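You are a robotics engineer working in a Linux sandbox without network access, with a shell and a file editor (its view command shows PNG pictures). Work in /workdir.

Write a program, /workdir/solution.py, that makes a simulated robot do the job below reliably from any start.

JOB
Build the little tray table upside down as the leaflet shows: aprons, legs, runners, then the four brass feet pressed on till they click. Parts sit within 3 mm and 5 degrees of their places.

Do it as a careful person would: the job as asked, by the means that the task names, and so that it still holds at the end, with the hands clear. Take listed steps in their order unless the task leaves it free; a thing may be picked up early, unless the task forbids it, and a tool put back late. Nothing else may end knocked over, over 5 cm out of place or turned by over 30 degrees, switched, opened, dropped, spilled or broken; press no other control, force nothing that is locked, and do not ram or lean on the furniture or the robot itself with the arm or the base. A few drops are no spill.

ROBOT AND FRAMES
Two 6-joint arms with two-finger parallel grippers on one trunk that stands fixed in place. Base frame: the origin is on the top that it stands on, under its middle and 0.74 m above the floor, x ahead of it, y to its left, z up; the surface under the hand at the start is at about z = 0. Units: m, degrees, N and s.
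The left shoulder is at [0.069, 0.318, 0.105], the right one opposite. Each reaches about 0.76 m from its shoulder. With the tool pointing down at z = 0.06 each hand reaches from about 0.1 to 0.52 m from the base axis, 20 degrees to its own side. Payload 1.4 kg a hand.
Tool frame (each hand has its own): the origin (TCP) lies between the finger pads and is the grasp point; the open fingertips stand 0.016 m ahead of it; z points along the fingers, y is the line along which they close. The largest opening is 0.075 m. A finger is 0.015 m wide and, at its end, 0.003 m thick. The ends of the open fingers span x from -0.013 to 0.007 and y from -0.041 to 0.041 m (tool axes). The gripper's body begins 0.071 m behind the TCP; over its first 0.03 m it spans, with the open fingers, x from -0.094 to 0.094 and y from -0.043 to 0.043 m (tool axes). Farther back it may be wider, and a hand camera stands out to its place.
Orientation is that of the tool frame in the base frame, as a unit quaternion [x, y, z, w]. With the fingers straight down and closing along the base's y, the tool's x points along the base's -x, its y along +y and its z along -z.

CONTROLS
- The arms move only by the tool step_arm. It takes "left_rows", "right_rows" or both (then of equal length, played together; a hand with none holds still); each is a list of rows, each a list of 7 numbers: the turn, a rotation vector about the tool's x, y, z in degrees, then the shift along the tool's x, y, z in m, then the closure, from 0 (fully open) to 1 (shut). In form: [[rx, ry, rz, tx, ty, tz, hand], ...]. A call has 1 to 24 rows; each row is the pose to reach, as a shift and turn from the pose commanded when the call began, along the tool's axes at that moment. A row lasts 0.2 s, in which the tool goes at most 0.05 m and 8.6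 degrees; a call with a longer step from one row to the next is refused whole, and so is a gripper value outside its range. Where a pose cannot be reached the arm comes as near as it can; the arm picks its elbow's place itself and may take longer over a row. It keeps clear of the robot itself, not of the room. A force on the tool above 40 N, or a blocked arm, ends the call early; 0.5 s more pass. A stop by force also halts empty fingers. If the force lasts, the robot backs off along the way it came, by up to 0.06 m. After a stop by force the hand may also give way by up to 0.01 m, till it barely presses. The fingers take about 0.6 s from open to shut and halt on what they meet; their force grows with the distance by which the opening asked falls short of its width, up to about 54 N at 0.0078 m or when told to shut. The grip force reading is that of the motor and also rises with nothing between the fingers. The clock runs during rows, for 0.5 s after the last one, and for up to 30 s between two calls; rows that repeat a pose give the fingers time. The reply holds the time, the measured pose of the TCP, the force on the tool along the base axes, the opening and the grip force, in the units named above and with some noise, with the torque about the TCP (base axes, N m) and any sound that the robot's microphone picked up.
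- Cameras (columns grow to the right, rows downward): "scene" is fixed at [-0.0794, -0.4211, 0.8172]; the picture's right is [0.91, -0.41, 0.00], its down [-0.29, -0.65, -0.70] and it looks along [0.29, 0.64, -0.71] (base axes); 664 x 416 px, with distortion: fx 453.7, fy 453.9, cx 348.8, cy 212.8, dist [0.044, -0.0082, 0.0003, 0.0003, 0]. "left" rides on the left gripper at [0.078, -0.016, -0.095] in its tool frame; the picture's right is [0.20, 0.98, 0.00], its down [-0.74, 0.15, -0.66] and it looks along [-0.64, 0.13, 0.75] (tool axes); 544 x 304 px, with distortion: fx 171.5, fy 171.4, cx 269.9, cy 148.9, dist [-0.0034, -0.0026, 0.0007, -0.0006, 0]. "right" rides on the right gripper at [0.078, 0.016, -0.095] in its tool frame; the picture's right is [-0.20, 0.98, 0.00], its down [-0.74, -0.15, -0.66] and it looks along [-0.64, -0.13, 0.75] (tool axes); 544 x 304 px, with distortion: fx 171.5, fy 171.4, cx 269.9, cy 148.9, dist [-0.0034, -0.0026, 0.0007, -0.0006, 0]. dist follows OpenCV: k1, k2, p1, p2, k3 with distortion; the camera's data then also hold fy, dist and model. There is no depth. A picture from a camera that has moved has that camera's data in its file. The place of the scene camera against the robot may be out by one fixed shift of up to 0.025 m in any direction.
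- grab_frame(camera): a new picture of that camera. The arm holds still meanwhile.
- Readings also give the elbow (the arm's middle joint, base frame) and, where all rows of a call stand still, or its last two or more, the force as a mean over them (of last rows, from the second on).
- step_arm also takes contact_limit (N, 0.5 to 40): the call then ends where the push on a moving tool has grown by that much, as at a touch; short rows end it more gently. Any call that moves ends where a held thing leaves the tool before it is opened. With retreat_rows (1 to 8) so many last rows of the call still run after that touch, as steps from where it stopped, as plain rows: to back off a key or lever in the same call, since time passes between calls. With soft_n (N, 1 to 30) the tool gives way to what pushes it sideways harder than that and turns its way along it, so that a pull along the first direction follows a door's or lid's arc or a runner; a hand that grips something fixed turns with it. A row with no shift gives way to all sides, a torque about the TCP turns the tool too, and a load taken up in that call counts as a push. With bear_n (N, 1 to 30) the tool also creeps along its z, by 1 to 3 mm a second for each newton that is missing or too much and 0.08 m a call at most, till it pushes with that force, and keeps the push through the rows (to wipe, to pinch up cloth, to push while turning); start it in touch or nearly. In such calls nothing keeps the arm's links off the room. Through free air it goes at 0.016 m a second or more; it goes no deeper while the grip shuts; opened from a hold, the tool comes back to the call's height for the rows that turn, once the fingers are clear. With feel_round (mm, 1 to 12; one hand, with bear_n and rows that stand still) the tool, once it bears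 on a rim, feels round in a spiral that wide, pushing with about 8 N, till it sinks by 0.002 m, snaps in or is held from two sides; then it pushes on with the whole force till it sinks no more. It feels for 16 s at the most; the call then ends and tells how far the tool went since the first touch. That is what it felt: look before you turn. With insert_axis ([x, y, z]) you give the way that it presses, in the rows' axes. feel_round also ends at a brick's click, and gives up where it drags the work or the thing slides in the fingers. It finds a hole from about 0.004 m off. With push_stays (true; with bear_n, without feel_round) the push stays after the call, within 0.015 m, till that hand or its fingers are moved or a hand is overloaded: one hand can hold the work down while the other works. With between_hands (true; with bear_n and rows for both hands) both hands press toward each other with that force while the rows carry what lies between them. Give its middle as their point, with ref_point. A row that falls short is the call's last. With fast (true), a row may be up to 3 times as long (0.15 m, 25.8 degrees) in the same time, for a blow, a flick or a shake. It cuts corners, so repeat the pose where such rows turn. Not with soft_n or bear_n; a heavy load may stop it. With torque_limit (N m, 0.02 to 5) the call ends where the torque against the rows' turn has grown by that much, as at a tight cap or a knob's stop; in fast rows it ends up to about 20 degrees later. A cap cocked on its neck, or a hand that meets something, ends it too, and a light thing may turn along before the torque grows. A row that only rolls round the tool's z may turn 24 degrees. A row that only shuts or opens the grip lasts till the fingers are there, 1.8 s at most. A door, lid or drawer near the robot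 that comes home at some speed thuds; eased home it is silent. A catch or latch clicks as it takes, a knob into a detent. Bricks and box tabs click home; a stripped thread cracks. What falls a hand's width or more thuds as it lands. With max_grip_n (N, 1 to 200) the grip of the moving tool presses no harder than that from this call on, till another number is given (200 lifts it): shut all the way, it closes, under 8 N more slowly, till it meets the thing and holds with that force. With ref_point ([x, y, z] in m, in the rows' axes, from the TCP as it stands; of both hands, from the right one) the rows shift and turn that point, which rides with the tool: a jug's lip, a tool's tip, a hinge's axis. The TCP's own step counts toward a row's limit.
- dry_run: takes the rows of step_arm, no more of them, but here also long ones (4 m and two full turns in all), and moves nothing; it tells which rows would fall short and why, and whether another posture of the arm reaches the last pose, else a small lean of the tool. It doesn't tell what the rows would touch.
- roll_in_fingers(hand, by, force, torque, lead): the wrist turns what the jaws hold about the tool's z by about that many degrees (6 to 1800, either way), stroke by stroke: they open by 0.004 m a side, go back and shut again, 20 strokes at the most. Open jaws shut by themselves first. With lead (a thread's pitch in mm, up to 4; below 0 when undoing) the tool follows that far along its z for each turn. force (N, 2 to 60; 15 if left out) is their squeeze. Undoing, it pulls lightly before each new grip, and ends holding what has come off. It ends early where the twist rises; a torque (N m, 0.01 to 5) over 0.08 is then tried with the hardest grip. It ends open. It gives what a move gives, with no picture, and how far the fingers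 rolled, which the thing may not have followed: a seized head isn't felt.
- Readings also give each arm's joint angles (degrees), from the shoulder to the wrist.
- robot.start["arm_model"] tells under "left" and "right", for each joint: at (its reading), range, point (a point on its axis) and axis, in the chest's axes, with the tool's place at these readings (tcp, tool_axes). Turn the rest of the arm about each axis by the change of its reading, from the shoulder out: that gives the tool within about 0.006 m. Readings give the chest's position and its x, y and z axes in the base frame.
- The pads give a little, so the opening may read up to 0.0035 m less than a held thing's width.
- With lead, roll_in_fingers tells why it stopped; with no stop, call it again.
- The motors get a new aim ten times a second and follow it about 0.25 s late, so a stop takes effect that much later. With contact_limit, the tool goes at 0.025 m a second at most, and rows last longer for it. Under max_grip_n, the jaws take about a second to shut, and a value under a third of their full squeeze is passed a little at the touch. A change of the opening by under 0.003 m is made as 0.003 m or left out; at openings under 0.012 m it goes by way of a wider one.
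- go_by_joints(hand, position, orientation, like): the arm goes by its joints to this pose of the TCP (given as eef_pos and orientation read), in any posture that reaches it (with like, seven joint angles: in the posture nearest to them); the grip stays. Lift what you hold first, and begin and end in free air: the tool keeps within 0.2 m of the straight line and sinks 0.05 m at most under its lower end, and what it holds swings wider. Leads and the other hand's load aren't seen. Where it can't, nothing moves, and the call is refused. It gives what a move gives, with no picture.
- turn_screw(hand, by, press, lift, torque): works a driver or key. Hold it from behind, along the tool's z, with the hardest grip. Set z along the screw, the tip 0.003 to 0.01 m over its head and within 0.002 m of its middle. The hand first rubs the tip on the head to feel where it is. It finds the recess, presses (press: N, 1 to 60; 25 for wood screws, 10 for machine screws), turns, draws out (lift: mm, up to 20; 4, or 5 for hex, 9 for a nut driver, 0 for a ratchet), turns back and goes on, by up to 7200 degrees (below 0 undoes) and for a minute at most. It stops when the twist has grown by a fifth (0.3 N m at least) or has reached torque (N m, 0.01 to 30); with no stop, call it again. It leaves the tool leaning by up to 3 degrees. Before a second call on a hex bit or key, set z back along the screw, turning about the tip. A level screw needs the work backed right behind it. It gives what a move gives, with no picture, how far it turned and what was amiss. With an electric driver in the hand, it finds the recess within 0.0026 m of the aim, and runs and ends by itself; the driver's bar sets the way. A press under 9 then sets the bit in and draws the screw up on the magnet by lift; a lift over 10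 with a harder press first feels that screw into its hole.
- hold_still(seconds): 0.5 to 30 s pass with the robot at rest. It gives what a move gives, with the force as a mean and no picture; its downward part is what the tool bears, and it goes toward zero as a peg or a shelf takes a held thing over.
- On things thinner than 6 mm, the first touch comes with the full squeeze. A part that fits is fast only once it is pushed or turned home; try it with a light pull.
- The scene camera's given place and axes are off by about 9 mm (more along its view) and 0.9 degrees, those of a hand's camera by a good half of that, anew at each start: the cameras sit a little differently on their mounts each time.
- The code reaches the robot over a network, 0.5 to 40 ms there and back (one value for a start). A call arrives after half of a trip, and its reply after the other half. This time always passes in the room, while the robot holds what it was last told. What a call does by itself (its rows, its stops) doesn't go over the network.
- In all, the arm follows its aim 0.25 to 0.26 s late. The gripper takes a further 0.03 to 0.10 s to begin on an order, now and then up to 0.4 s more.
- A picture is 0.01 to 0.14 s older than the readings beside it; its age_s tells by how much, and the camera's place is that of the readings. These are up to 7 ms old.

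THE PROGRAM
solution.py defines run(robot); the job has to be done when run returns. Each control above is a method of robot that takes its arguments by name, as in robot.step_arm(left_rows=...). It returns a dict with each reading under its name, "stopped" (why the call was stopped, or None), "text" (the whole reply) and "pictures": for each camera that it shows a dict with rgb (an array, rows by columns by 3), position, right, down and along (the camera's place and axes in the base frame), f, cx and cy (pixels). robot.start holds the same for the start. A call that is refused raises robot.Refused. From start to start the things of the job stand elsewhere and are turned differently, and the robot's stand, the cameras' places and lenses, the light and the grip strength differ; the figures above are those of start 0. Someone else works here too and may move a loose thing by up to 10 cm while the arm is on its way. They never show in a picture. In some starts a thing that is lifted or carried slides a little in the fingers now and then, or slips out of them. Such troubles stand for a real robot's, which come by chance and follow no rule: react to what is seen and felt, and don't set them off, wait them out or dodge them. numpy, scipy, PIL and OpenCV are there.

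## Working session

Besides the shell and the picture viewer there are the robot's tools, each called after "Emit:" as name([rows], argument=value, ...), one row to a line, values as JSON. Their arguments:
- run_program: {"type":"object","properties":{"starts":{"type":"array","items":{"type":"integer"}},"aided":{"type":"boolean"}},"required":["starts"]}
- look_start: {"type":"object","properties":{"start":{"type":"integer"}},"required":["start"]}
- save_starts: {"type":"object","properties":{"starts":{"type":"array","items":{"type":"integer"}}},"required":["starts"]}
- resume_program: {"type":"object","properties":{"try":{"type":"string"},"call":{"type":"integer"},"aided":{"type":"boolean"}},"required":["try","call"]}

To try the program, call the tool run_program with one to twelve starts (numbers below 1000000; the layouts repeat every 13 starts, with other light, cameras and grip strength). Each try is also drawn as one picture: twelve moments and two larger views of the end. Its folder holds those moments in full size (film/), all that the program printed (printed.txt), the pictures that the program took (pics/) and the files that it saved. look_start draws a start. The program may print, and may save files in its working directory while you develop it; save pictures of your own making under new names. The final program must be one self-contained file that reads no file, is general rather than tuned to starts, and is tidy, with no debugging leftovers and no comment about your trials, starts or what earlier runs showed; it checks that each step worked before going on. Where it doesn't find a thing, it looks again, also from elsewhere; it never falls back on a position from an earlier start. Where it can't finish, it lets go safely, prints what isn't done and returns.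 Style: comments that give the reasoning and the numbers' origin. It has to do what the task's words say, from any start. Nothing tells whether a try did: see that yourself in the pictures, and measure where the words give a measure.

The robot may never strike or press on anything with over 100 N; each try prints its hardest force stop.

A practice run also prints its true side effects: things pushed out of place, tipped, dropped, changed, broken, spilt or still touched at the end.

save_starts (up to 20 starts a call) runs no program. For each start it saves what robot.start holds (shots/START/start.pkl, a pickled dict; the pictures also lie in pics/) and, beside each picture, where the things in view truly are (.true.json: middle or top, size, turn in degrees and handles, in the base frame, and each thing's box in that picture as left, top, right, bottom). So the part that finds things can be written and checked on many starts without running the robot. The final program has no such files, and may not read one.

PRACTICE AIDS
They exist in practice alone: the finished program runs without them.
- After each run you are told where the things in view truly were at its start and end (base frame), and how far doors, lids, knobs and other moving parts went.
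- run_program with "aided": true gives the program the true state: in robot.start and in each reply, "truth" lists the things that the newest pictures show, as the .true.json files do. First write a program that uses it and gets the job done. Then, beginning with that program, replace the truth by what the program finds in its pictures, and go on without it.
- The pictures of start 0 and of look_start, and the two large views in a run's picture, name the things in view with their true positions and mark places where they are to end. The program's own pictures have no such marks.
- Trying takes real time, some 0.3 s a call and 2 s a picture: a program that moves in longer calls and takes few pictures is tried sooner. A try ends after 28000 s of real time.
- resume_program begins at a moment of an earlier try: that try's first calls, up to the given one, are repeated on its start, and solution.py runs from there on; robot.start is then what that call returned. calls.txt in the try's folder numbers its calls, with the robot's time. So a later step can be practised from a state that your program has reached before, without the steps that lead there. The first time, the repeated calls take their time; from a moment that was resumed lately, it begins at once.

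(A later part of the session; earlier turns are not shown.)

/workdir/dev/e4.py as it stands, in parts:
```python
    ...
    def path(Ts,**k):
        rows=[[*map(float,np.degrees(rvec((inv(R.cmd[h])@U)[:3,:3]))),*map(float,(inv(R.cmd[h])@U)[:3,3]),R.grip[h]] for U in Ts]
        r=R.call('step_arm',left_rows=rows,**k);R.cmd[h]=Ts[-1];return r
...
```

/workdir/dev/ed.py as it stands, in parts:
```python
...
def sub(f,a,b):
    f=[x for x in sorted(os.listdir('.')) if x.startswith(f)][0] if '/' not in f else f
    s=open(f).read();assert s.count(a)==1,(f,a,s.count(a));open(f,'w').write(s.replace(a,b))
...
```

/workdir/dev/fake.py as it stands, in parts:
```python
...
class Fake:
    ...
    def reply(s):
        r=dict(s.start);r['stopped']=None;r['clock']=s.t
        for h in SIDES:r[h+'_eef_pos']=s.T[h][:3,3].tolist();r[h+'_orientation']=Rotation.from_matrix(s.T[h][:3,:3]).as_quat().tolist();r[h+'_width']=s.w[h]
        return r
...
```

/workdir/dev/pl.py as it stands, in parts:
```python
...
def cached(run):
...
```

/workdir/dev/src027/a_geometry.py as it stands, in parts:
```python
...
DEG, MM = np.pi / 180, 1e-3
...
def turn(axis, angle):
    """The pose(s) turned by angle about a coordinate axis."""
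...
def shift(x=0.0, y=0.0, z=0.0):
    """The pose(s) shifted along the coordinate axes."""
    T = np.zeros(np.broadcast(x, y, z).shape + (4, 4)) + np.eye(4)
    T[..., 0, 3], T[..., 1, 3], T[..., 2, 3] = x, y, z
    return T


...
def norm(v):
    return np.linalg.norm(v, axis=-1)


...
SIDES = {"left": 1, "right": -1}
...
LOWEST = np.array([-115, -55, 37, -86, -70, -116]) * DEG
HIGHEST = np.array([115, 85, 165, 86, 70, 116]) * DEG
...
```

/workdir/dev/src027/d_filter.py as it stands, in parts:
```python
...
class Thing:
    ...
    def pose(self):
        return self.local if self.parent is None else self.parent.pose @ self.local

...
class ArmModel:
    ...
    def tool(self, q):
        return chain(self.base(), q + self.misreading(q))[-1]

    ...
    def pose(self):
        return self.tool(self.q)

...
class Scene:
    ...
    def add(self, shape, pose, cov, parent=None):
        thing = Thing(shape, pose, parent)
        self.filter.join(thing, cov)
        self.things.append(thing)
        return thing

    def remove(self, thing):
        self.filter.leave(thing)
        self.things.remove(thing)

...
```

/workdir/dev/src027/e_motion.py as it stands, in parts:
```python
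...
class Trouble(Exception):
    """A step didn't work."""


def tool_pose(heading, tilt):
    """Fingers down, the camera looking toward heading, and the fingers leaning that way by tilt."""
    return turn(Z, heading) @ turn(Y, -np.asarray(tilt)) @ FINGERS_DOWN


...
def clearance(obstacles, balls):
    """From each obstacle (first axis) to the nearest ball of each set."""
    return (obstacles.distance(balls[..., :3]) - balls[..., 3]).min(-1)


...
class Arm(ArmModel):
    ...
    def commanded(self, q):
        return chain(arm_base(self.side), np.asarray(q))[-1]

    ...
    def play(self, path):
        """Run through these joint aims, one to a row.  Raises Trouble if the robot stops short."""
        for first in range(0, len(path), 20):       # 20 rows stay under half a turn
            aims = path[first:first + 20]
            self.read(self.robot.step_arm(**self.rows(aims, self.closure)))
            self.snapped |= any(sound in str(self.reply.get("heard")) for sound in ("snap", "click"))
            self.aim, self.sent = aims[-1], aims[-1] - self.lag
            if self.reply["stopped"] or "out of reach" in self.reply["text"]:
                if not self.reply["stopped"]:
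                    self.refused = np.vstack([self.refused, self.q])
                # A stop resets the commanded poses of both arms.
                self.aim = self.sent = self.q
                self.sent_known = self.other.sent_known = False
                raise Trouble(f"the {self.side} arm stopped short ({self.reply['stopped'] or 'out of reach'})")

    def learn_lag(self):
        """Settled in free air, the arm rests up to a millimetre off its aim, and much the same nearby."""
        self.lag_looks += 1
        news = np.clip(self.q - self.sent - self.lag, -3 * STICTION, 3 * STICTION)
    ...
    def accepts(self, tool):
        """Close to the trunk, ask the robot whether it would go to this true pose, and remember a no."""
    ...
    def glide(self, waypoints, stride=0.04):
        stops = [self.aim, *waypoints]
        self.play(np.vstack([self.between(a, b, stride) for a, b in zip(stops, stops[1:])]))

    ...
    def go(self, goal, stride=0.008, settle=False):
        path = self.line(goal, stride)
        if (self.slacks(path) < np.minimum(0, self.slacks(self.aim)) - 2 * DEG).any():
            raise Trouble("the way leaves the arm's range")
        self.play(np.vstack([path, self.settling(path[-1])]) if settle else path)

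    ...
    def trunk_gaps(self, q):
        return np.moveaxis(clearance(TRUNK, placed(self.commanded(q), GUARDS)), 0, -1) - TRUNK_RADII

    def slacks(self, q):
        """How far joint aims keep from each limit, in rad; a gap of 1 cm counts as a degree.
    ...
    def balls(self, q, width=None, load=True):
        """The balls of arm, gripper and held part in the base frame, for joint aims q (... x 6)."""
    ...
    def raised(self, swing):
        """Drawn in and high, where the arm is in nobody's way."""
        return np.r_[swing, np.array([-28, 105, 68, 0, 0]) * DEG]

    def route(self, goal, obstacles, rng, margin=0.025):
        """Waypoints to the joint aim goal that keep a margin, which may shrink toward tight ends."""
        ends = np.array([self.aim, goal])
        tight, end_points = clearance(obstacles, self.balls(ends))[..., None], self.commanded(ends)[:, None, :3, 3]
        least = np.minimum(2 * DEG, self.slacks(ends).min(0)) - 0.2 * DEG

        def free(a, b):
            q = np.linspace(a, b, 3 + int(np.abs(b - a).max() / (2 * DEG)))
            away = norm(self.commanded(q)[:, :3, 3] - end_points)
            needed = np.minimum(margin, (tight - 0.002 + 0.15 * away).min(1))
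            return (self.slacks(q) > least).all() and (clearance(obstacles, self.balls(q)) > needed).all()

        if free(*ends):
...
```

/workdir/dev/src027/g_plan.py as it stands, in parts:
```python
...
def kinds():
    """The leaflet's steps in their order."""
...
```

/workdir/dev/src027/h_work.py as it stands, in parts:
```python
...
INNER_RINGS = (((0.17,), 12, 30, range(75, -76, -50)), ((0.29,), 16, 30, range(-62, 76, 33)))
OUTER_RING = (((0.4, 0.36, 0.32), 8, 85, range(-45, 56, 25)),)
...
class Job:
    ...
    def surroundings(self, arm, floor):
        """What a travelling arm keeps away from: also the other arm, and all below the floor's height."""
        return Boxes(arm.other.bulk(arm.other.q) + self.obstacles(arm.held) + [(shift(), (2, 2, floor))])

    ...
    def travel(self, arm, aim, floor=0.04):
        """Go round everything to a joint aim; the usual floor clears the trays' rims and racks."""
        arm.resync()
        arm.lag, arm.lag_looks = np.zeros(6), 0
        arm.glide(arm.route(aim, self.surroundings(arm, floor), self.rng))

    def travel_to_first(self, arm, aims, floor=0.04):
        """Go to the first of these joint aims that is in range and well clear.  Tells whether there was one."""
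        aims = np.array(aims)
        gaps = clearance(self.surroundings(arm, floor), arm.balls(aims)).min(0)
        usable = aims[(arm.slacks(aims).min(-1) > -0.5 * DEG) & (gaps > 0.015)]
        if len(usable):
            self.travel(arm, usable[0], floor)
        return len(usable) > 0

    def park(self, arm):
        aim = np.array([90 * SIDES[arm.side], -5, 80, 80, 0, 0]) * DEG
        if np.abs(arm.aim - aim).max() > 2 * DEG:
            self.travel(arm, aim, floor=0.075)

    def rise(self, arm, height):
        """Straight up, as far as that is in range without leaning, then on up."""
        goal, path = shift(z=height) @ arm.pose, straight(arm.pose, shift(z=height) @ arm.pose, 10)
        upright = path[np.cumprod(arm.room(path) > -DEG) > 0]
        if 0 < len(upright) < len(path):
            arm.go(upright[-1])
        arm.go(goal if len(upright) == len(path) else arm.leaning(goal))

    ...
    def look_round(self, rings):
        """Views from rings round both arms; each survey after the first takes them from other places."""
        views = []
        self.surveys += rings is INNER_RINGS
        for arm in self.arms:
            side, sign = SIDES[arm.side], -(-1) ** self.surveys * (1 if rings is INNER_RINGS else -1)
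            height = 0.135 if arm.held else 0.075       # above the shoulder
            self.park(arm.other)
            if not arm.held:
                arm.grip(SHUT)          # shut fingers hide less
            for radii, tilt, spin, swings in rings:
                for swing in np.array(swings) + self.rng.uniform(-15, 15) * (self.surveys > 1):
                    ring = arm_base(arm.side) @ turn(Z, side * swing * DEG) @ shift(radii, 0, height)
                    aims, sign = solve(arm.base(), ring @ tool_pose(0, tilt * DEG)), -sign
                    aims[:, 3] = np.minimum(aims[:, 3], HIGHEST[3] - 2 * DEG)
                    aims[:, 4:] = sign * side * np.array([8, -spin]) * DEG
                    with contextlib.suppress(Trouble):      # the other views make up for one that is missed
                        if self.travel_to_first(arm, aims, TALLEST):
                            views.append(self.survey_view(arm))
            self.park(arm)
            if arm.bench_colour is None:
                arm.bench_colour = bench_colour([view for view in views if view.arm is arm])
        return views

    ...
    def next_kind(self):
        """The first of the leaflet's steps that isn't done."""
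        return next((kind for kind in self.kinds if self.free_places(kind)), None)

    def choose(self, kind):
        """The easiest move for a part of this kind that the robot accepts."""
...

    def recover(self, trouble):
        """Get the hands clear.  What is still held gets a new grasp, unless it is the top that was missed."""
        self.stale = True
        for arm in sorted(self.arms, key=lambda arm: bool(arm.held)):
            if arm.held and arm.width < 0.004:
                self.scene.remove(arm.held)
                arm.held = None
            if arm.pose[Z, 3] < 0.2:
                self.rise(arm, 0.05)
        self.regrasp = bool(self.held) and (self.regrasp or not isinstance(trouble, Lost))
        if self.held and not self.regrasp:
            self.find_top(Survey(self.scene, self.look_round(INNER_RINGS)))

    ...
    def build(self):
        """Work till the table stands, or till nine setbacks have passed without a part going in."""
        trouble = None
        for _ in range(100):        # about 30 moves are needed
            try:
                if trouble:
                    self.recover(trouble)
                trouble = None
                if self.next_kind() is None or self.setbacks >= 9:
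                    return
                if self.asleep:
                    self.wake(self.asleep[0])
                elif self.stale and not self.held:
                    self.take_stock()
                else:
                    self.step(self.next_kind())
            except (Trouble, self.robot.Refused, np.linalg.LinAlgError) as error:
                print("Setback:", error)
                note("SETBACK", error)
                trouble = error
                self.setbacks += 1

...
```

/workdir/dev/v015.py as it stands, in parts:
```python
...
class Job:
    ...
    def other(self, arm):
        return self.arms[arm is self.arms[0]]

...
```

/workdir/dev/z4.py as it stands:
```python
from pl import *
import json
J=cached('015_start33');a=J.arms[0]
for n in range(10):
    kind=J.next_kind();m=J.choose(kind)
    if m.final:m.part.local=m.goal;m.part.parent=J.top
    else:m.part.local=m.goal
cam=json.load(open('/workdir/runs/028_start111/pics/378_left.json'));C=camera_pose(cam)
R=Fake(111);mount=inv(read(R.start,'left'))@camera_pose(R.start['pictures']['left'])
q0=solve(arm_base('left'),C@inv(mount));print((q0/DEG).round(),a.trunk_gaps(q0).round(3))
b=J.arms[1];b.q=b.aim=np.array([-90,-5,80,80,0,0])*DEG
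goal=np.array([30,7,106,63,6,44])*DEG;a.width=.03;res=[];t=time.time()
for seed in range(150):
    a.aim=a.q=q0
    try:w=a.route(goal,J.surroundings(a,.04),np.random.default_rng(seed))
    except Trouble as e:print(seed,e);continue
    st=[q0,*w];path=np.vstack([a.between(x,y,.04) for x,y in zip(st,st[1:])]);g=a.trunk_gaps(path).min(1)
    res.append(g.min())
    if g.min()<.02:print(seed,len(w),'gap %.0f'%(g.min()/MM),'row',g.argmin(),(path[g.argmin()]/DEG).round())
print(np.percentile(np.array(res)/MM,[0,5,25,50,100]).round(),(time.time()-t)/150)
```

```bash
cd /workdir/dev; grep -n "def tool\|def joints_for\|def pose" -A7 ../src/d_filter.py | head -40; cat > z5.py <<'EOF'
from ed import *
sub('e','''    """A step didn't work."""

''','''    """A step didn't work."""


class OutOfReach(Trouble):
    """The arm can't go that way."""

''')
sub('e','''                if not self.reply["stopped"]:
                    self.refused = np.vstack([self.refused, self.q])
                # A stop resets the commanded poses of both arms.
                self.aim = self.sent = self.q
                self.sent_known = self.other.sent_known = False
                raise Trouble(f"the {self.side} arm stopped short ({self.reply['stopped'] or 'out of reach'})")
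''','''                # A stop resets the commanded poses of both arms.
                self.aim = self.sent = self.q
                self.sent_known = self.other.sent_known = False
                if self.reply["stopped"]:
                    raise Trouble(f"the {self.side} arm was stopped ({self.reply['stopped']})")
                self.refused = np.vstack([self.refused, self.q])
                raise OutOfReach(f"the {self.side} arm fell short of its aim")
''')
sub('e','''raise Trouble("the way leaves the arm's range")''','''raise OutOfReach("the way leaves the arm's range")''')
sub('e','''        """Waypoints to the joint aim goal that keep a margin, which may shrink toward tight ends."""
        ends = np.array([self.aim, goal])
        tight, end_points = clearance(obstacles, self.balls(ends))[..., None], self.commanded(ends)[:, None, :3, 3]
''','''        """Waypoints to a joint aim that keep a margin from things and trunk, which may shrink toward tight ends."""
        def gaps(q):
            return np.vstack([clearance(obstacles, self.balls(q)), self.trunk_gaps(q).T])

        ends = np.array([self.aim, goal])
        tight, end_points = gaps(ends)[..., None], self.commanded(ends)[:, None, :3, 3]
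''')
sub('e','''(clearance(obstacles, self.balls(q)) > needed).all()''','''(gaps(q) > needed).all()''')
sub('h','''        usable = aims[(arm.slacks(aims).min(-1) > -0.5 * DEG) & (gaps > 0.015)]
        if len(usable):
            self.travel(arm, usable[0], floor)
        return len(usable) > 0
''','''        for aim in aims[(arm.slacks(aims).min(-1) > -0.5 * DEG) & (gaps > 0.015)]:
            if arm.accepts(arm.tool(aim)):
                self.travel(arm, aim, floor)
                return True
        return False
''')
sub('h','''    def recover(self, trouble):
        """Get the hands clear.  What is still held gets a new grasp, unless it is the top that was missed."""
        self.stale = True
        for arm in sorted(self.arms, key=lambda arm: bool(arm.held)):
            if arm.held and arm.width < 0.004:
                self.scene.remove(arm.held)
                arm.held = None
            if arm.pose[Z, 3] < 0.2:
                self.rise(arm, 0.05)
''','''    def get_clear(self, arm):
        """Forget a part that has slipped out, and rise; where straight up is barred, go round and draw the arm in."""
        if arm.held and arm.width < 0.004:
            self.scene.remove(arm.held)
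            arm.held = None
        try:
            if arm.pose[Z, 3] < 0.2:
                self.rise(arm, 0.05)
        except OutOfReach:
            arm.glide(arm.route(arm.raised(arm.q[0]), self.surroundings(arm, 0.04), self.rng), stride=0.02)

    def empty_hand_first(self):
        return sorted(self.arms, key=lambda arm: bool(arm.held))

    def recover(self, trouble):
        """Get the hands clear.  What is still held gets a new grasp, unless it is the top that was missed."""
        self.stale = True
        for arm in self.empty_hand_first():
            self.get_clear(arm)
''')
sub('h','''            try:
                if trouble:
                    self.recover(trouble)
                trouble = None
                if self.next_kind() is None or self.setbacks >= 9:
                    return
''','''            if self.next_kind() is None or self.setbacks >= 9:
                return
            try:
                if trouble:
                    self.recover(trouble)
                trouble = None
''')
sub('h','''        for arm in self.arms:
            with contextlib.suppress(Trouble, self.robot.Refused):
                if arm.pose[Z, 3] < 0.2:
                    self.rise(arm, 0.05)
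                if arm.held:
''','''        for arm in self.empty_hand_first():
            with contextlib.suppress(Trouble, self.robot.Refused):
                self.get_clear(arm)
                if arm.held:
''')
EOF
python3 z5.py; diff -r src027 ../src | head -150
```

```text
60:    def pose(self):
61-        return self.local if self.parent is None else self.parent.pose @ self.local
62-
63-    @property
64-    def fallen(self):
65-        return self.pose[Z, Z] < np.cos(25 * DEG)
66-
67-    @property
--
118:    def tool(self, q):
119-        return chain(self.base(), q + self.misreading(q))[-1]
120-
121-    @property
122:    def pose(self):
123-        return self.tool(self.q)
124-
125:    def joints_for(self, tool):
126-        """The readings at which the tool truly has this pose."""
127-        true = solve(self.base(), tool)
128-        return true - self.misreading(true - self.errors[self.OFFSET])
129-
130-    def camera(self, q):
131-        """The camera's pose and the twists (base frame) that the arm's errors give it."""
132-        frames = chain(self.base(), q + self.misreading(q))
diff -r src027/e_motion.py ../src/e_motion.py
12a13,16
> class OutOfReach(Trouble):
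>     """The arm can't go that way."""
> 
> 
121,122d124
<                 if not self.reply["stopped"]:
<                     self.refused = np.vstack([self.refused, self.q])
126c128,131
<                 raise Trouble(f"the {self.side} arm stopped short ({self.reply['stopped'] or 'out of reach'})")
---
>                 if self.reply["stopped"]:
>                     raise Trouble(f"the {self.side} arm was stopped ({self.reply['stopped']})")
>                 self.refused = np.vstack([self.refused, self.q])
>                 raise OutOfReach(f"the {self.side} arm fell short of its aim")
190c195
<             raise Trouble("the way leaves the arm's range")
---
>             raise OutOfReach("the way leaves the arm's range")
256c261,264
<         """Waypoints to the joint aim goal that keep a margin, which may shrink toward tight ends."""
---
>         """Waypoints to a joint aim that keep a margin from things and trunk, which may shrink toward tight ends."""
>         def gaps(q):
>             return np.vstack([clearance(obstacles, self.balls(q)), self.trunk_gaps(q).T])
> 
258c266
<         tight, end_points = clearance(obstacles, self.balls(ends))[..., None], self.commanded(ends)[:, None, :3, 3]
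---
>         tight, end_points = gaps(ends)[..., None], self.commanded(ends)[:, None, :3, 3]
265c273
<             return (self.slacks(q) > least).all() and (clearance(obstacles, self.balls(q)) > needed).all()
---
>             return (self.slacks(q) > least).all() and (gaps(q) > needed).all()
diff -r src027/h_work.py ../src/h_work.py
77,80c77,81
<         usable = aims[(arm.slacks(aims).min(-1) > -0.5 * DEG) & (gaps > 0.015)]
<         if len(usable):
<             self.travel(arm, usable[0], floor)
<         return len(usable) > 0
---
>         for aim in aims[(arm.slacks(aims).min(-1) > -0.5 * DEG) & (gaps > 0.015)]:
>             if arm.accepts(arm.tool(aim)):
>                 self.travel(arm, aim, floor)
>                 return True
>         return False
711a713,726
>     def get_clear(self, arm):
>         """Forget a part that has slipped out, and rise; where straight up is barred, go round and draw the arm in."""
>         if arm.held and arm.width < 0.004:
>             self.scene.remove(arm.held)
>             arm.held = None
>         try:
>             if arm.pose[Z, 3] < 0.2:
>                 self.rise(arm, 0.05)
>         except OutOfReach:
>             arm.glide(arm.route(arm.raised(arm.q[0]), self.surroundings(arm, 0.04), self.rng), stride=0.02)
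> 
>     def empty_hand_first(self):
>         return sorted(self.arms, key=lambda arm: bool(arm.held))
> 
715,720c730,731
<         for arm in sorted(self.arms, key=lambda arm: bool(arm.held)):
<             if arm.held and arm.width < 0.004:
<                 self.scene.remove(arm.held)
<                 arm.held = None
<             if arm.pose[Z, 3] < 0.2:
<                 self.rise(arm, 0.05)
---
>         for arm in self.empty_hand_first():
>             self.get_clear(arm)
745a757,758
>             if self.next_kind() is None or self.setbacks >= 9:
>                 return
750,751d762
<                 if self.next_kind() is None or self.setbacks >= 9:
<                     return
773c784
<         for arm in self.arms:
---
>         for arm in self.empty_hand_first():
775,776c786
<                 if arm.pose[Z, 3] < 0.2:
<                     self.rise(arm, 0.05)
---
>                 self.get_clear(arm)
```

```bash
cd /workdir/dev; cat > z6.py <<'EOF'
# getting clear from stops beside the trunk; and the survey's routes
from pl import *
J=cached('015_start33');a,b=J.arms
for n in range(10):
    kind=J.next_kind();m=J.choose(kind)
    if m.final:m.part.local=m.goal;m.part.parent=J.top
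    else:m.part.local=m.goal
log=[]
for x in J.arms:
    def play(path,x=x):log.append((x,path));x.aim=x.q=x.sent=path[-1]
    x.play=play;x.aim=x.q=x.sent=np.array([90*SIDES[x.side],-5,80,80,0,0])*DEG
rng=np.random.default_rng(3);stats={}
stops=[np.array(q)*DEG for q in ([0,-38,137,79,-6,-49],[19,-33,136,75,-4,-63],[0,-38,136,80,-6,-46],[17,-39,138,68,3,-40])]
while len(stops)<120:
    q=a.raised(rng.uniform(-40,60)*DEG)+rng.normal(0,1,6)*(15,20,20,20,20,50)*DEG
    if -.016<a.trunk_gaps(q).min()<.008 and (q>LOWEST+2*DEG).all() and (q<HIGHEST-2*DEG).all() and a.slacks(q).min()>-.2*DEG and clearance(J.surroundings(a,.04),a.balls(q[None])).min()>.01:stops.append(q)
for i,q in enumerate(stops):
    a.aim=a.q=a.sent=q;a.refused=q[None].copy();log.clear();how='rise'
    try:J.rise(a,.05)
    except OutOfReach:how='round'
    a.aim=a.q=a.sent=q;log.clear()
    try:
        J.get_clear(a);J.park(a);g=min(a.trunk_gaps(p).min() for _,p in log)-a.trunk_gaps(q).min();how+=' ok' if g>-.003 else ' nearer'
    except Trouble as e:how+=' '+str(e)
    stats[how]=stats.get(how,0)+1
    if i<4 or 'ok' not in how:print((q/DEG).round(),how,a.commanded(q)[:3,3].round(3))
print(stats)
a.refused=np.zeros((0,6));a.aim=a.q=a.sent=np.array([90,-5,80,80,0,0])*DEG
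J.survey_view=lambda arm:(arm.side,round(arm.trunk_gaps(arm.aim).min()*1e3));del J.__dict__['robot'];J.robot=a.robot
for x in J.arms:x.bench_colour=1
for k in range(4):
    for rings in INNER_RINGS,OUTER_RING:
        log.clear();v=J.look_round(rings);print(len(v),min(g for _,g in v),'route gap %.0f'%(min(x.trunk_gaps(p).min() for x,p in log)/MM))
EOF
(timeout 280 python3 z2.py 015_start26 015_start27 015_start28 015_start29 015_start30 015_start31 015_start32 015_start33 015_start34 014_start22 015_start36 015_start37 015_start38 > o1.tmp 2>&1 & (python3 z4.py; timeout 200 python3 z6.py) > o2.tmp 2>&1; wait); cat o1.tmp o2.tmp
```

```text
015_start26 rows 849 route cpu 3.8 near [] FAILS []
015_start27 rows 791 route cpu 2.5 near [(13, 13, 'over foot')] FAILS [('aside foot', 'no viewpoint')]
015_start28 rows 1135 route cpu 4.7 near [] FAILS []
015_start29 rows 791 route cpu 2.7 near [] FAILS []
015_start30 rows 944 route cpu 3.3 near [] FAILS []
015_start31 rows 803 route cpu 2.9 near [] FAILS []
015_start32 rows 886 route cpu 2.9 near [(12, 12, 'carry short apron'), (15, 15, 'aside2 short apron')] FAILS []
015_start33 rows 813 route cpu 3.0 near [] FAILS []
015_start34 rows 720 route cpu 2.6 near [] FAILS []
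014_start22 rows 737 route cpu 3.4 near [(5, 5, 'carry long apron'), (-6, -6, 'aside2 long apron'), (6, 6, 'aside short apron')] FAILS []
015_start36 rows 812 route cpu 3.2 near [] FAILS []
015_start37 rows 749 route cpu 2.7 near [(8, 8, 'aside runner'), (9, 9, 'over runner')] FAILS []
015_start38 rows 735 route cpu 2.6 near [] FAILS []
[-46.   4.  89.  72.  -0.   3.] [0.162 0.324 0.185 0.311 0.177]
[ 26.  84. 116. 139. 161.] 0.0915271536509196
[  0. -38. 137.  79.  -6. -49.] rise ok [0.148 0.316 0.09 ]
[ 19. -33. 136.  75.  -4. -63.] rise ok [0.162 0.364 0.087]
[  0. -38. 136.  80.  -6. -46.] rise ok [0.146 0.314 0.095]
[ 17. -39. 138.  68.   3. -40.] rise ok [0.17  0.372 0.091]
{'rise ok': 104, 'round ok': 16}
18 67 route gap 55
10 283 route gap 175
18 33 route gap 33
10 168 route gap 136
17 18 route gap 18
10 295 route gap 175
18 11 route gap 11
10 215 route gap 175
```

```bash
cd /workdir/dev; python3 final.py; cd ..; python3 -c "import solution; print('import ok')"; cp solution.py dev/final029.py; diff dev/final027.py solution.py | wc -l
```

```text
undefined set()
unused {None, '__len__', '_', 'run'}
unused attrs set()
2424 lines
import ok
85
```

Emit:
run_program(starts=[124,120,112,113,114,115])

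```text
start 124: the program ran to its end; ended at 830 s after 458 calls; force stops 0; side effects: none; picture: runs/030_start124/film.png
truly, at the start (base frame, m): tray table top middle [0.294, 0.121, 0.009], turned -88.0 degrees; long apron middle [0.36, -0.165, 0.021], turned -90.0 degrees; short apron middle [0.452, -0.008, 0.016], turned -80.0 degrees; foot runner middle [0.208, 0.488, 0.019], turned -113.0 degrees; long apron middle [0.405, -0.165, 0.021], turned -90.0 degrees; short apron middle [0.315, -0.165, 0.021], turned -90.0 degrees; foot runner middle [0.182, -0.212, 0.019], turned -101.0 degrees; forked leg middle [0.365, 0.559, 0.064], turned -88.0 degrees; forked leg middle [0.367, 0.489, 0.064], turned -88.0 degrees; forked leg middle [0.37, 0.419, 0.064], turned -88.0 degrees; forked leg middle [0.373, 0.349, 0.064], turned -88.0 degrees; brass foot middle [0.452, 0.535, 0.007], turned 173.0 degrees; brass foot middle [0.439, 0.264, 0.007], turned 120.0 degrees; brass foot middle [0.475, 0.439, 0.007], turned 70.0 degrees; brass foot middle [0.318, 0.451, 0.012], turned 118.0 degrees; patchwork cloth middle [0.329, -0.433, 0.024], its own corners [[0.332, -0.445, 0.006], [0.3, -0.549, 0.006], [0.359, -0.396, 0.031], [0.298, -0.38, 0.014]], 15% lying open
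truly, at the end (base frame, m): tray table top middle [0.294, 0.121, 0.009], turned -88.0 degrees; long apron middle [0.36, 0.124, 0.027], turned -88.0 degrees; short apron middle [0.298, 0.014, 0.027], turned -178.0 degrees; foot runner middle [0.29, 0.203, 0.113], turned -177.0 degrees; long apron middle [0.228, 0.119, 0.027], turned -88.0 degrees; short apron middle [0.289, 0.229, 0.027], turned 2.0 degrees; foot runner middle [0.297, 0.04, 0.113], turned 2.0 degrees; forked leg middle [0.363, 0.043, 0.07], turned 92.0 degrees; forked leg middle [0.232, 0.037, 0.07], turned 92.0 degrees; forked leg middle [0.224, 0.2, 0.07], turned 93.0 degrees; forked leg middle [0.357, 0.206, 0.07], turned 92.0 degrees; brass foot middle [0.363, 0.043, 0.126], turned 175.0 degrees; brass foot middle [0.224, 0.2, 0.126], turned 168.0 degrees; brass foot middle [0.357, 0.206, 0.126], turned 88.0 degrees; brass foot middle [0.232, 0.037, 0.126], turned -180.0 degrees; flat bamboo basket middle [0.305, -0.445, 0.018], turned -90.0 degrees
right hand, long apron: pick
right hand, long apron: insert
right hand, long apron: pick
right hand, long apron: insert
right hand, short apron: pick
right hand, short apron: insert
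left hand, short apron: pick
left hand, short apron: insert
left hand, leg: pick
left hand, leg: insert
left hand, leg: pick
left hand, leg: insert
left hand, leg: pick
left hand, leg: insert
left hand, leg: pick
left hand, leg: insert
left hand, runner: pick
left hand, runner: insert
left hand, runner: pick
left hand, runner: insert
left hand, foot: pick
left hand, foot: insert
left hand, foot: pick
left hand, foot: insert
left hand, foot: pick
left hand, foot: insert
left hand, foot: pick
left hand, foot: insert
The table is built.

start 120: the program ran to its end; ended at 801 s after 452 calls; force stops 0; side effects: none; picture: runs/030_start120/film.png
truly, at the start (base frame, m): tray table top middle [0.289, 0.239, 0.009], turned -88.0 degrees; long apron middle [0.341, -0.046, 0.021], turned -87.0 degrees; short apron middle [0.27, -0.065, 0.021], turned -90.0 degrees; foot runner middle [0.176, 0.455, 0.019], turned -27.0 degrees; long apron middle [0.45, -0.009, 0.016], turned -86.0 degrees; short apron middle [0.315, -0.065, 0.021], turned -90.0 degrees; foot runner middle [0.22, -0.065, 0.019], turned -90.0 degrees; forked leg middle [0.375, 0.65, 0.064], turned -90.0 degrees; forked leg middle [0.375, 0.58, 0.064], turned -90.0 degrees; forked leg middle [0.375, 0.51, 0.064], turned -90.0 degrees; forked leg middle [0.375, 0.44, 0.064], turned -90.0 degrees; brass foot middle [0.24, 0.707, 0.007], turned -87.0 degrees; brass foot middle [0.332, 0.563, 0.012], turned 179.0 degrees; brass foot middle [0.426, 0.538, 0.012], turned 103.0 degrees; brass foot middle [0.306, 0.473, 0.012], turned 19.0 degrees; patchwork cloth middle [0.329, -0.333, 0.024], its own corners [[0.332, -0.345, 0.006], [0.3, -0.449, 0.006], [0.359, -0.296, 0.031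], [0.298, -0.28, 0.014]], 15% lying open
truly, at the end (base frame, m): tray table top middle [0.289, 0.239, 0.009], turned -88.0 degrees; long apron middle [0.355, 0.241, 0.027], turned -88.0 degrees; short apron middle [0.292, 0.131, 0.027], turned 1.0 degrees; foot runner middle [0.288, 0.321, 0.113], turned 1.0 degrees; long apron middle [0.223, 0.237, 0.027], turned -88.0 degrees; short apron middle [0.286, 0.347, 0.027], turned 2.0 degrees; foot runner middle [0.292, 0.157, 0.113], turned 2.0 degrees; forked leg middle [0.226, 0.156, 0.07], turned 92.0 degrees; forked leg middle [0.221, 0.32, 0.07], turned 91.0 degrees; forked leg middle [0.353, 0.323, 0.07], turned 91.0 degrees; forked leg middle [0.357, 0.159, 0.07], turned 92.0 degrees; brass foot middle [0.353, 0.323, 0.126], turned -176.0 degrees; brass foot middle [0.226, 0.156, 0.126], turned -180.0 degrees; brass foot middle [0.357, 0.159, 0.126], turned 104.0 degrees; brass foot middle [0.221, 0.32, 0.126], turned 65.0 degrees; leg tray middle [0.31, 0.545, 0.012], turned -90.0 degrees
left hand, long apron: pick
left hand, long apron: insert
right hand, long apron: pick
right hand, long apron: insert
left hand, short apron: pick
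left hand, short apron: insert
left hand, short apron: pick
left hand, short apron: insert
left hand, leg: pick
left hand, leg: insert
left hand, leg: pick
left hand, leg: insert
left hand, leg: pick
left hand, leg: insert
left hand, leg: pick
left hand, leg: insert
left hand, runner: pick
left hand, runner: insert
left hand, runner: pick
left hand, runner: insert
left hand, foot: pick
left hand, foot: insert
left hand, foot: pick
left hand, foot: insert
left hand, foot: pick
left hand, foot: insert
left hand, foot: pick
left hand, foot: insert
The table is built.

start 112: the program ran to its end; ended at 790 s after 448 calls; force stops 0; side effects: none; picture: runs/030_start112/film.png
truly, at the start (base frame, m): tray table top middle [0.296, 0.25, 0.009], turned -88.0 degrees; long apron middle [0.36, -0.065, 0.021], turned -90.0 degrees; short apron middle [0.293, -0.068, 0.021], turned 90.0 degrees; foot runner middle [0.327, 0.592, 0.011], turned 92.0 degrees; long apron middle [0.405, -0.065, 0.021], turned -90.0 degrees; short apron middle [0.315, -0.065, 0.021], turned -90.0 degrees; foot runner middle [0.173, -0.123, 0.018], turned -49.0 degrees; forked leg middle [0.376, 0.655, 0.064], turned -92.0 degrees; forked leg middle [0.373, 0.585, 0.064], turned -92.0 degrees; forked leg middle [0.371, 0.515, 0.064], turned -92.0 degrees; forked leg middle [0.368, 0.445, 0.064], turned -92.0 degrees; brass foot middle [0.262, 0.649, 0.012], turned -119.0 degrees; brass foot middle [0.41, 0.465, 0.012], turned 25.0 degrees; brass foot middle [0.321, 0.445, 0.012], turned 7.0 degrees; brass foot middle [0.226, 0.444, 0.012], turned -133.0 degrees; patchwork cloth middle [0.329, -0.333, 0.024], its own corners [[0.332, -0.345, 0.006], [0.3, -0.449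, 0.006], [0.359, -0.296, 0.031], [0.298, -0.28, 0.014]], 15% lying open
truly, at the end (base frame, m): tray table top middle [0.296, 0.25, 0.009], turned -88.0 degrees; long apron middle [0.362, 0.253, 0.027], turned -88.0 degrees; short apron middle [0.291, 0.358, 0.027], turned -178.0 degrees; foot runner middle [0.292, 0.333, 0.113], turned 2.0 degrees; long apron middle [0.23, 0.247, 0.027], turned -88.0 degrees; short apron middle [0.301, 0.142, 0.027], turned 2.0 degrees; foot runner middle [0.3, 0.168, 0.113], turned 2.0 degrees; forked leg middle [0.226, 0.329, 0.07], turned -87.0 degrees; forked leg middle [0.366, 0.171, 0.07], turned 92.0 degrees; forked leg middle [0.233, 0.165, 0.07], turned -88.0 degrees; forked leg middle [0.358, 0.335, 0.07], turned 92.0 degrees; brass foot middle [0.233, 0.165, 0.126], turned 168.0 degrees; brass foot middle [0.358, 0.335, 0.126], turned 27.0 degrees; brass foot middle [0.366, 0.171, 0.126], turned 24.0 degrees; brass foot middle [0.226, 0.329, 0.126], turned -100.0 degrees; leg tray middle [0.307, 0.552, 0.012], turned -92.0 degrees
left hand, long apron: pick
left hand, long apron: insert
left hand, long apron: pick
left hand, long apron: insert
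left hand, short apron: pick
left hand, short apron: insert
left hand, short apron: pick
left hand, short apron: insert
left hand, leg: pick
left hand, leg: insert
left hand, leg: pick
left hand, leg: insert
left hand, leg: pick
left hand, leg: insert
left hand, leg: pick
left hand, leg: insert
left hand, runner: pick
left hand, runner: insert
left hand, runner: pick
left hand, runner: insert
left hand, foot: pick
left hand, foot: insert
left hand, foot: pick
left hand, foot: insert
left hand, foot: pick
left hand, foot: insert
left hand, foot: pick
left hand, foot: insert
The table is built.

start 113: the program ran to its end; ended at 971 s after 539 calls; force stops 0; side effects: none; picture: runs/030_start113/film.png
truly, at the start (base frame, m): tray table top middle [0.245, 0.28, 0.009], turned -90.0 degrees; long apron middle [0.317, -0.025, 0.021], turned -92.0 degrees; short apron middle [0.227, -0.022, 0.021], turned -92.0 degrees; foot runner middle [0.121, 0.607, 0.019], turned 166.0 degrees; long apron middle [0.362, -0.027, 0.021], turned -92.0 degrees; short apron middle [0.272, -0.023, 0.021], turned -92.0 degrees; foot runner middle [0.143, -0.07, 0.019], turned 92.0 degrees; forked leg middle [0.31, 0.687, 0.064], turned -88.0 degrees; forked leg middle [0.313, 0.617, 0.064], turned -88.0 degrees; forked leg middle [0.316, 0.547, 0.064], turned -88.0 degrees; forked leg middle [0.319, 0.477, 0.064], turned -88.0 degrees; brass foot middle [0.194, 0.683, 0.012], turned 127.0 degrees; brass foot middle [0.272, 0.561, 0.012], turned 155.0 degrees; brass foot middle [0.276, 0.596, 0.012], turned 174.0 degrees; brass foot middle [0.426, 0.534, 0.007], turned 7.0 degrees; tray table leaflet middle [0.533, 0.223, 0.133], turned -92.0 degrees
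truly, at the end (base frame, m): tray table top middle [0.245, 0.28, 0.009], turned -90.0 degrees; long apron middle [0.179, 0.28, 0.027], turned -90.0 degrees; short apron middle [0.245, 0.388, 0.027], turned 0.0 degrees; foot runner middle [0.245, 0.199, 0.113], turned -180.0 degrees; long apron middle [0.311, 0.28, 0.027], turned 90.0 degrees; short apron middle [0.244, 0.172, 0.027], turned 0.0 degrees; foot runner middle [0.245, 0.361, 0.113], turned -180.0 degrees; forked leg middle [0.179, 0.361, 0.07], turned 90.0 degrees; forked leg middle [0.179, 0.198, 0.07], turned -89.0 degrees; forked leg middle [0.311, 0.198, 0.07], turned 90.0 degrees; forked leg middle [0.311, 0.362, 0.07], turned -90.0 degrees; brass foot middle [0.311, 0.362, 0.126], turned 33.0 degrees; brass foot middle [0.311, 0.198, 0.126], turned 21.0 degrees; brass foot middle [0.179, 0.361, 0.126], turned 155.0 degrees; brass foot middle [0.179, 0.198, 0.126], turned -53.0 degrees; leg tray middle [0.25, 0.579, 0.012], turned -88.0 degrees
left hand, long apron: pick
left hand, long apron: insert
left hand, long apron: pick
left hand, long apron: insert
left hand, short apron: pick
left hand, short apron: insert
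left hand, short apron: pick
left hand, short apron: insert
left hand, leg: pick
left hand, leg: insert
left hand, leg: pick
left hand, leg: insert
left hand, leg: pick
left hand, leg: insert
left hand, leg: pick
left hand, leg: insert
left hand, runner: pick
left hand, runner: insert
left hand, runner: pick
left hand, runner: insert
left hand, foot: pick
left hand, foot: insert
left hand, foot: pick
Setback: a foot isn't where it was
left hand, foot: pick
left hand, foot: insert
left hand, foot: pick
left hand, foot: insert
left hand, foot: pick
left hand, foot: insert
The table is built.

start 114: the program ran to its end; ended at 832 s after 460 calls; force stops 0; side effects: none; picture: runs/030_start114/film.png
truly, at the start (base frame, m): tray table top middle [0.294, 0.119, 0.009], turned -89.0 degrees; long apron middle [0.367, -0.162, 0.021], turned -90.0 degrees; short apron middle [0.298, -0.208, 0.021], turned -88.0 degrees; foot runner middle [0.249, 0.456, 0.016], turned -25.0 degrees; long apron middle [0.412, -0.162, 0.021], turned -90.0 degrees; short apron middle [0.322, -0.162, 0.021], turned -90.0 degrees; foot runner middle [0.2, -0.129, 0.019], turned -121.0 degrees; forked leg middle [0.375, 0.55, 0.064], turned -90.0 degrees; forked leg middle [0.375, 0.48, 0.064], turned -90.0 degrees; forked leg middle [0.375, 0.41, 0.064], turned -90.0 degrees; forked leg middle [0.375, 0.34, 0.064], turned -90.0 degrees; brass foot middle [0.452, 0.6, 0.007], turned 65.0 degrees; brass foot middle [0.418, 0.391, 0.012], turned -107.0 degrees; brass foot middle [0.376, 0.29, 0.007], turned -97.0 degrees; brass foot middle [0.172, 0.29, 0.007], turned 60.0 degrees; patchwork cloth middle [0.329, -0.433, 0.024], its own corners [[0.332, -0.445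, 0.006], [0.3, -0.549, 0.006], [0.359, -0.396, 0.031], [0.298, -0.38, 0.014]], 15% lying open
truly, at the end (base frame, m): tray table top middle [0.294, 0.119, 0.009], turned -89.0 degrees; long apron middle [0.36, 0.121, 0.027], turned -89.0 degrees; short apron middle [0.295, 0.011, 0.027], turned 1.0 degrees; foot runner middle [0.293, 0.202, 0.113], turned 1.0 degrees; long apron middle [0.228, 0.119, 0.027], turned -89.0 degrees; short apron middle [0.292, 0.227, 0.027], turned 1.0 degrees; foot runner middle [0.295, 0.038, 0.113], turned 1.0 degrees; forked leg middle [0.361, 0.038, 0.07], turned 90.0 degrees; forked leg middle [0.229, 0.037, 0.07], turned -89.0 degrees; forked leg middle [0.226, 0.2, 0.07], turned -90.0 degrees; forked leg middle [0.358, 0.203, 0.07], turned 91.0 degrees; brass foot middle [0.358, 0.203, 0.126], turned 20.0 degrees; brass foot middle [0.226, 0.2, 0.126], turned -107.0 degrees; brass foot middle [0.361, 0.038, 0.126], turned -7.0 degrees; brass foot middle [0.229, 0.037, 0.126], turned -165.0 degrees; flat bamboo basket middle [0.305, -0.445, 0.018], turned -90.0 degrees
right hand, long apron: pick
right hand, long apron: insert
right hand, long apron: pick
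right hand, long apron: insert
right hand, short apron: pick
right hand, short apron: insert
left hand, short apron: pick
left hand, short apron: insert
left hand, leg: pick
left hand, leg: insert
left hand, leg: pick
left hand, leg: insert
left hand, leg: pick
left hand, leg: insert
left hand, leg: pick
left hand, leg: insert
left hand, runner: pick
left hand, runner: insert
left hand, runner: pick
left hand, runner: insert
left hand, foot: pick
left hand, foot: insert
left hand, foot: pick
left hand, foot: insert
left hand, foot: pick
left hand, foot: insert
left hand, foot: pick
left hand, foot: insert
The table is built.

start 115: the program ran to its end; ended at 824 s after 455 calls; force stops 0; side effects: none; picture: runs/030_start115/film.png
truly, at the start (base frame, m): tray table top middle [0.295, 0.23, 0.009], turned -90.0 degrees; long apron middle [0.365, -0.048, 0.021], turned -86.0 degrees; short apron middle [0.276, -0.054, 0.021], turned -86.0 degrees; foot runner middle [0.162, 0.478, 0.017], turned 19.0 degrees; long apron middle [0.41, -0.045, 0.021], turned -86.0 degrees; short apron middle [0.321, -0.051, 0.021], turned -86.0 degrees; foot runner middle [0.166, -0.016, 0.016], turned 55.0 degrees; forked leg middle [0.375, 0.65, 0.064], turned -90.0 degrees; forked leg middle [0.375, 0.58, 0.064], turned -90.0 degrees; forked leg middle [0.375, 0.51, 0.064], turned -90.0 degrees; forked leg middle [0.375, 0.44, 0.064], turned -90.0 degrees; brass foot middle [0.271, 0.67, 0.012], turned 62.0 degrees; brass foot middle [0.429, 0.355, 0.007], turned 91.0 degrees; brass foot middle [0.261, 0.386, 0.007], turned 42.0 degrees; brass foot middle [0.291, 0.538, 0.012], turned -160.0 degrees; patchwork cloth middle [0.329, -0.333, 0.024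], its own corners [[0.332, -0.345, 0.006], [0.3, -0.449, 0.006], [0.359, -0.296, 0.031], [0.298, -0.28, 0.014]], 15% lying open
truly, at the end (base frame, m): tray table top middle [0.295, 0.23, 0.009], turned -90.0 degrees; long apron middle [0.361, 0.23, 0.027], turned -90.0 degrees; short apron middle [0.295, 0.122, 0.027], turned 0.0 degrees; foot runner middle [0.295, 0.312, 0.113], turned 0.0 degrees; long apron middle [0.229, 0.231, 0.027], turned -90.0 degrees; short apron middle [0.295, 0.338, 0.027], turned 0.0 degrees; foot runner middle [0.295, 0.148, 0.113], turned -180.0 degrees; forked leg middle [0.361, 0.149, 0.07], turned 90.0 degrees; forked leg middle [0.229, 0.312, 0.07], turned -91.0 degrees; forked leg middle [0.229, 0.148, 0.07], turned -90.0 degrees; forked leg middle [0.361, 0.312, 0.07], turned -90.0 degrees; brass foot middle [0.361, 0.149, 0.126], turned -28.0 degrees; brass foot middle [0.361, 0.312, 0.126], turned -14.0 degrees; brass foot middle [0.229, 0.312, 0.126], turned 161.0 degrees; brass foot middle [0.229, 0.148, 0.126], turned 65.0 degrees; leg tray middle [0.31, 0.547, 0.012], turned -90.0 degrees
left hand, long apron: pick
left hand, long apron: insert
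left hand, long apron: pick
left hand, long apron: insert
left hand, short apron: pick
left hand, short apron: insert
left hand, short apron: pick
left hand, short apron: insert
left hand, leg: pick
left hand, leg: insert
left hand, leg: pick
left hand, leg: insert
left hand, leg: pick
left hand, leg: insert
left hand, leg: pick
left hand, leg: insert
left hand, runner: pick
left hand, runner: insert
left hand, runner: pick
left hand, runner: insert
left hand, foot: pick
left hand, foot: insert
left hand, foot: pick
left hand, foot: insert
left hand, foot: pick
left hand, foot: insert
left hand, foot: pick
left hand, foot: insert
The table is built.
```

```bash
cd /workdir/dev; cat > z7.py <<'EOF'
import re,sys,numpy as np
from lib import *
K={'long apron':0,'short apron':1,'forked leg':2,'foot runner':3,'brass foot':4};Zs=[.027,.027,.07,.113,.126];ks=kinds()
for line in open(sys.argv[1]):
    if not line.strip():continue
    name,rest=line.split(':',1)
    items=[(m[0].strip(),np.array(eval(m[1])),float(m[2])) for m in re.findall(r'([a-z ]+) middle (\[[^\]]*\]), turned (-?[\d.]+)',rest)]
    _,c,yaw=[i for i in items if 'top' in i[0]][0];T=shift(c[0],c[1])@turn(Z,yaw*DEG);worst=0;wa=0;n=0;used=set()
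    for nm,p,a in items:
        if nm in K:
            k=K[nm];P=T@ks[k].places;d=norm(P[:,:2,3]-p[:2]);j=d.argmin();used.add((k,j));worst=max(worst,np.hypot(d[j],p[2]-Zs[k]))
            if k<4:wa=max(wa,abs((a-np.arctan2(P[j,1,0],P[j,0,0])/DEG+90)%180-90))
    print(name,len(used),'places filled; worst %.1f mm, %.0f deg'%(worst*1e3,wa))
EOF
cat > e.tmp <<'EOF'
124: tray table top middle [0.294, 0.121, 0.009], turned -88.0 degrees; long apron middle [0.36, 0.124, 0.027], turned -88.0 degrees; short apron middle [0.298, 0.014, 0.027], turned -178.0 degrees; foot runner middle [0.29, 0.203, 0.113], turned -177.0 degrees; long apron middle [0.228, 0.119, 0.027], turned -88.0 degrees; short apron middle [0.289, 0.229, 0.027], turned 2.0 degrees; foot runner middle [0.297, 0.04, 0.113], turned 2.0 degrees; forked leg middle [0.363, 0.043, 0.07], turned 92.0 degrees; forked leg middle [0.232, 0.037, 0.07], turned 92.0 degrees; forked leg middle [0.224, 0.2, 0.07], turned 93.0 degrees; forked leg middle [0.357, 0.206, 0.07], turned 92.0 degrees; brass foot middle [0.363, 0.043, 0.126], turned 175.0 degrees; brass foot middle [0.224, 0.2, 0.126], turned 168.0 degrees; brass foot middle [0.357, 0.206, 0.126], turned 88.0 degrees; brass foot middle [0.232, 0.037, 0.126], turned -180.0 degrees
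120: tray table top middle [0.289, 0.239, 0.009], turned -88.0 degrees; long apron middle [0.355, 0.241, 0.027], turned -88.0 degrees; short apron middle [0.292, 0.131, 0.027], turned 1.0 degrees; foot runner middle [0.288, 0.321, 0.113], turned 1.0 degrees; long apron middle [0.223, 0.237, 0.027], turned -88.0 degrees; short apron middle [0.286, 0.347, 0.027], turned 2.0 degrees; foot runner middle [0.292, 0.157, 0.113], turned 2.0 degrees; forked leg middle [0.226, 0.156, 0.07], turned 92.0 degrees; forked leg middle [0.221, 0.32, 0.07], turned 91.0 degrees; forked leg middle [0.353, 0.323, 0.07], turned 91.0 degrees; forked leg middle [0.357, 0.159, 0.07], turned 92.0 degrees; brass foot middle [0.353, 0.323, 0.126], turned -176.0 degrees; brass foot middle [0.226, 0.156, 0.126], turned -180.0 degrees; brass foot middle [0.357, 0.159, 0.126], turned 104.0 degrees; brass foot middle [0.221, 0.32, 0.126], turned 65.0 degrees
112: tray table top middle [0.296, 0.25, 0.009], turned -88.0 degrees; long apron middle [0.362, 0.253, 0.027], turned -88.0 degrees; short apron middle [0.291, 0.358, 0.027], turned -178.0 degrees; foot runner middle [0.292, 0.333, 0.113], turned 2.0 degrees; long apron middle [0.23, 0.247, 0.027], turned -88.0 degrees; short apron middle [0.301, 0.142, 0.027], turned 2.0 degrees; foot runner middle [0.3, 0.168, 0.113], turned 2.0 degrees; forked leg middle [0.226, 0.329, 0.07], turned -87.0 degrees; forked leg middle [0.366, 0.171, 0.07], turned 92.0 degrees; forked leg middle [0.233, 0.165, 0.07], turned -88.0 degrees; forked leg middle [0.358, 0.335, 0.07], turned 92.0 degrees; brass foot middle [0.233, 0.165, 0.126], turned 168.0 degrees; brass foot middle [0.358, 0.335, 0.126], turned 27.0 degrees; brass foot middle [0.366, 0.171, 0.126], turned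 24.0 degrees; brass foot middle [0.226, 0.329, 0.126], turned -100.0 degrees
113: tray table top middle [0.245, 0.28, 0.009], turned -90.0 degrees; long apron middle [0.179, 0.28, 0.027], turned -90.0 degrees; short apron middle [0.245, 0.388, 0.027], turned 0.0 degrees; foot runner middle [0.245, 0.199, 0.113], turned -180.0 degrees; long apron middle [0.311, 0.28, 0.027], turned 90.0 degrees; short apron middle [0.244, 0.172, 0.027], turned 0.0 degrees; foot runner middle [0.245, 0.361, 0.113], turned -180.0 degrees; forked leg middle [0.179, 0.361, 0.07], turned 90.0 degrees; forked leg middle [0.179, 0.198, 0.07], turned -89.0 degrees; forked leg middle [0.311, 0.198, 0.07], turned 90.0 degrees; forked leg middle [0.311, 0.362, 0.07], turned -90.0 degrees; brass foot middle [0.311, 0.362, 0.126], turned 33.0 degrees; brass foot middle [0.311, 0.198, 0.126], turned 21.0 degrees; brass foot middle [0.179, 0.361, 0.126], turned 155.0 degrees; brass foot middle [0.179, 0.198, 0.126], turned -53.0 degrees
114: tray table top middle [0.294, 0.119, 0.009], turned -89.0 degrees; long apron middle [0.36, 0.121, 0.027], turned -89.0 degrees; short apron middle [0.295, 0.011, 0.027], turned 1.0 degrees; foot runner middle [0.293, 0.202, 0.113], turned 1.0 degrees; long apron middle [0.228, 0.119, 0.027], turned -89.0 degrees; short apron middle [0.292, 0.227, 0.027], turned 1.0 degrees; foot runner middle [0.295, 0.038, 0.113], turned 1.0 degrees; forked leg middle [0.361, 0.038, 0.07], turned 90.0 degrees; forked leg middle [0.229, 0.037, 0.07], turned -89.0 degrees; forked leg middle [0.226, 0.2, 0.07], turned -90.0 degrees; forked leg middle [0.358, 0.203, 0.07], turned 91.0 degrees; brass foot middle [0.358, 0.203, 0.126], turned 20.0 degrees; brass foot middle [0.226, 0.2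, 0.126], turned -107.0 degrees; brass foot middle [0.361, 0.038, 0.126], turned -7.0 degrees; brass foot middle [0.229, 0.037, 0.126], turned -165.0 degrees
115: tray table top middle [0.295, 0.23, 0.009], turned -90.0 degrees; long apron middle [0.361, 0.23, 0.027], turned -90.0 degrees; short apron middle [0.295, 0.122, 0.027], turned 0.0 degrees; foot runner middle [0.295, 0.312, 0.113], turned 0.0 degrees; long apron middle [0.229, 0.231, 0.027], turned -90.0 degrees; short apron middle [0.295, 0.338, 0.027], turned 0.0 degrees; foot runner middle [0.295, 0.148, 0.113], turned -180.0 degrees; forked leg middle [0.361, 0.149, 0.07], turned 90.0 degrees; forked leg middle [0.229, 0.312, 0.07], turned -91.0 degrees; forked leg middle [0.229, 0.148, 0.07], turned -90.0 degrees; forked leg middle [0.361, 0.312, 0.07], turned -90.0 degrees; brass foot middle [0.361, 0.149, 0.126], turned -28.0 degrees; brass foot middle [0.361, 0.312, 0.126], turned -14.0 degrees; brass foot middle [0.229, 0.312, 0.126], turned 161.0 degrees; brass foot middle [0.229, 0.148, 0.126], turned 65.0 degrees
EOF
python3 z7.py e.tmp
```

```text
124 14 places filled; worst 1.7 mm, 1 deg
120 14 places filled; worst 1.9 mm, 1 deg
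112 14 places filled; worst 1.5 mm, 1 deg
113 14 places filled; worst 1.0 mm, 1 deg
114 14 places filled; worst 1.2 mm, 1 deg
115 14 places filled; worst 1.0 mm, 1 deg
```

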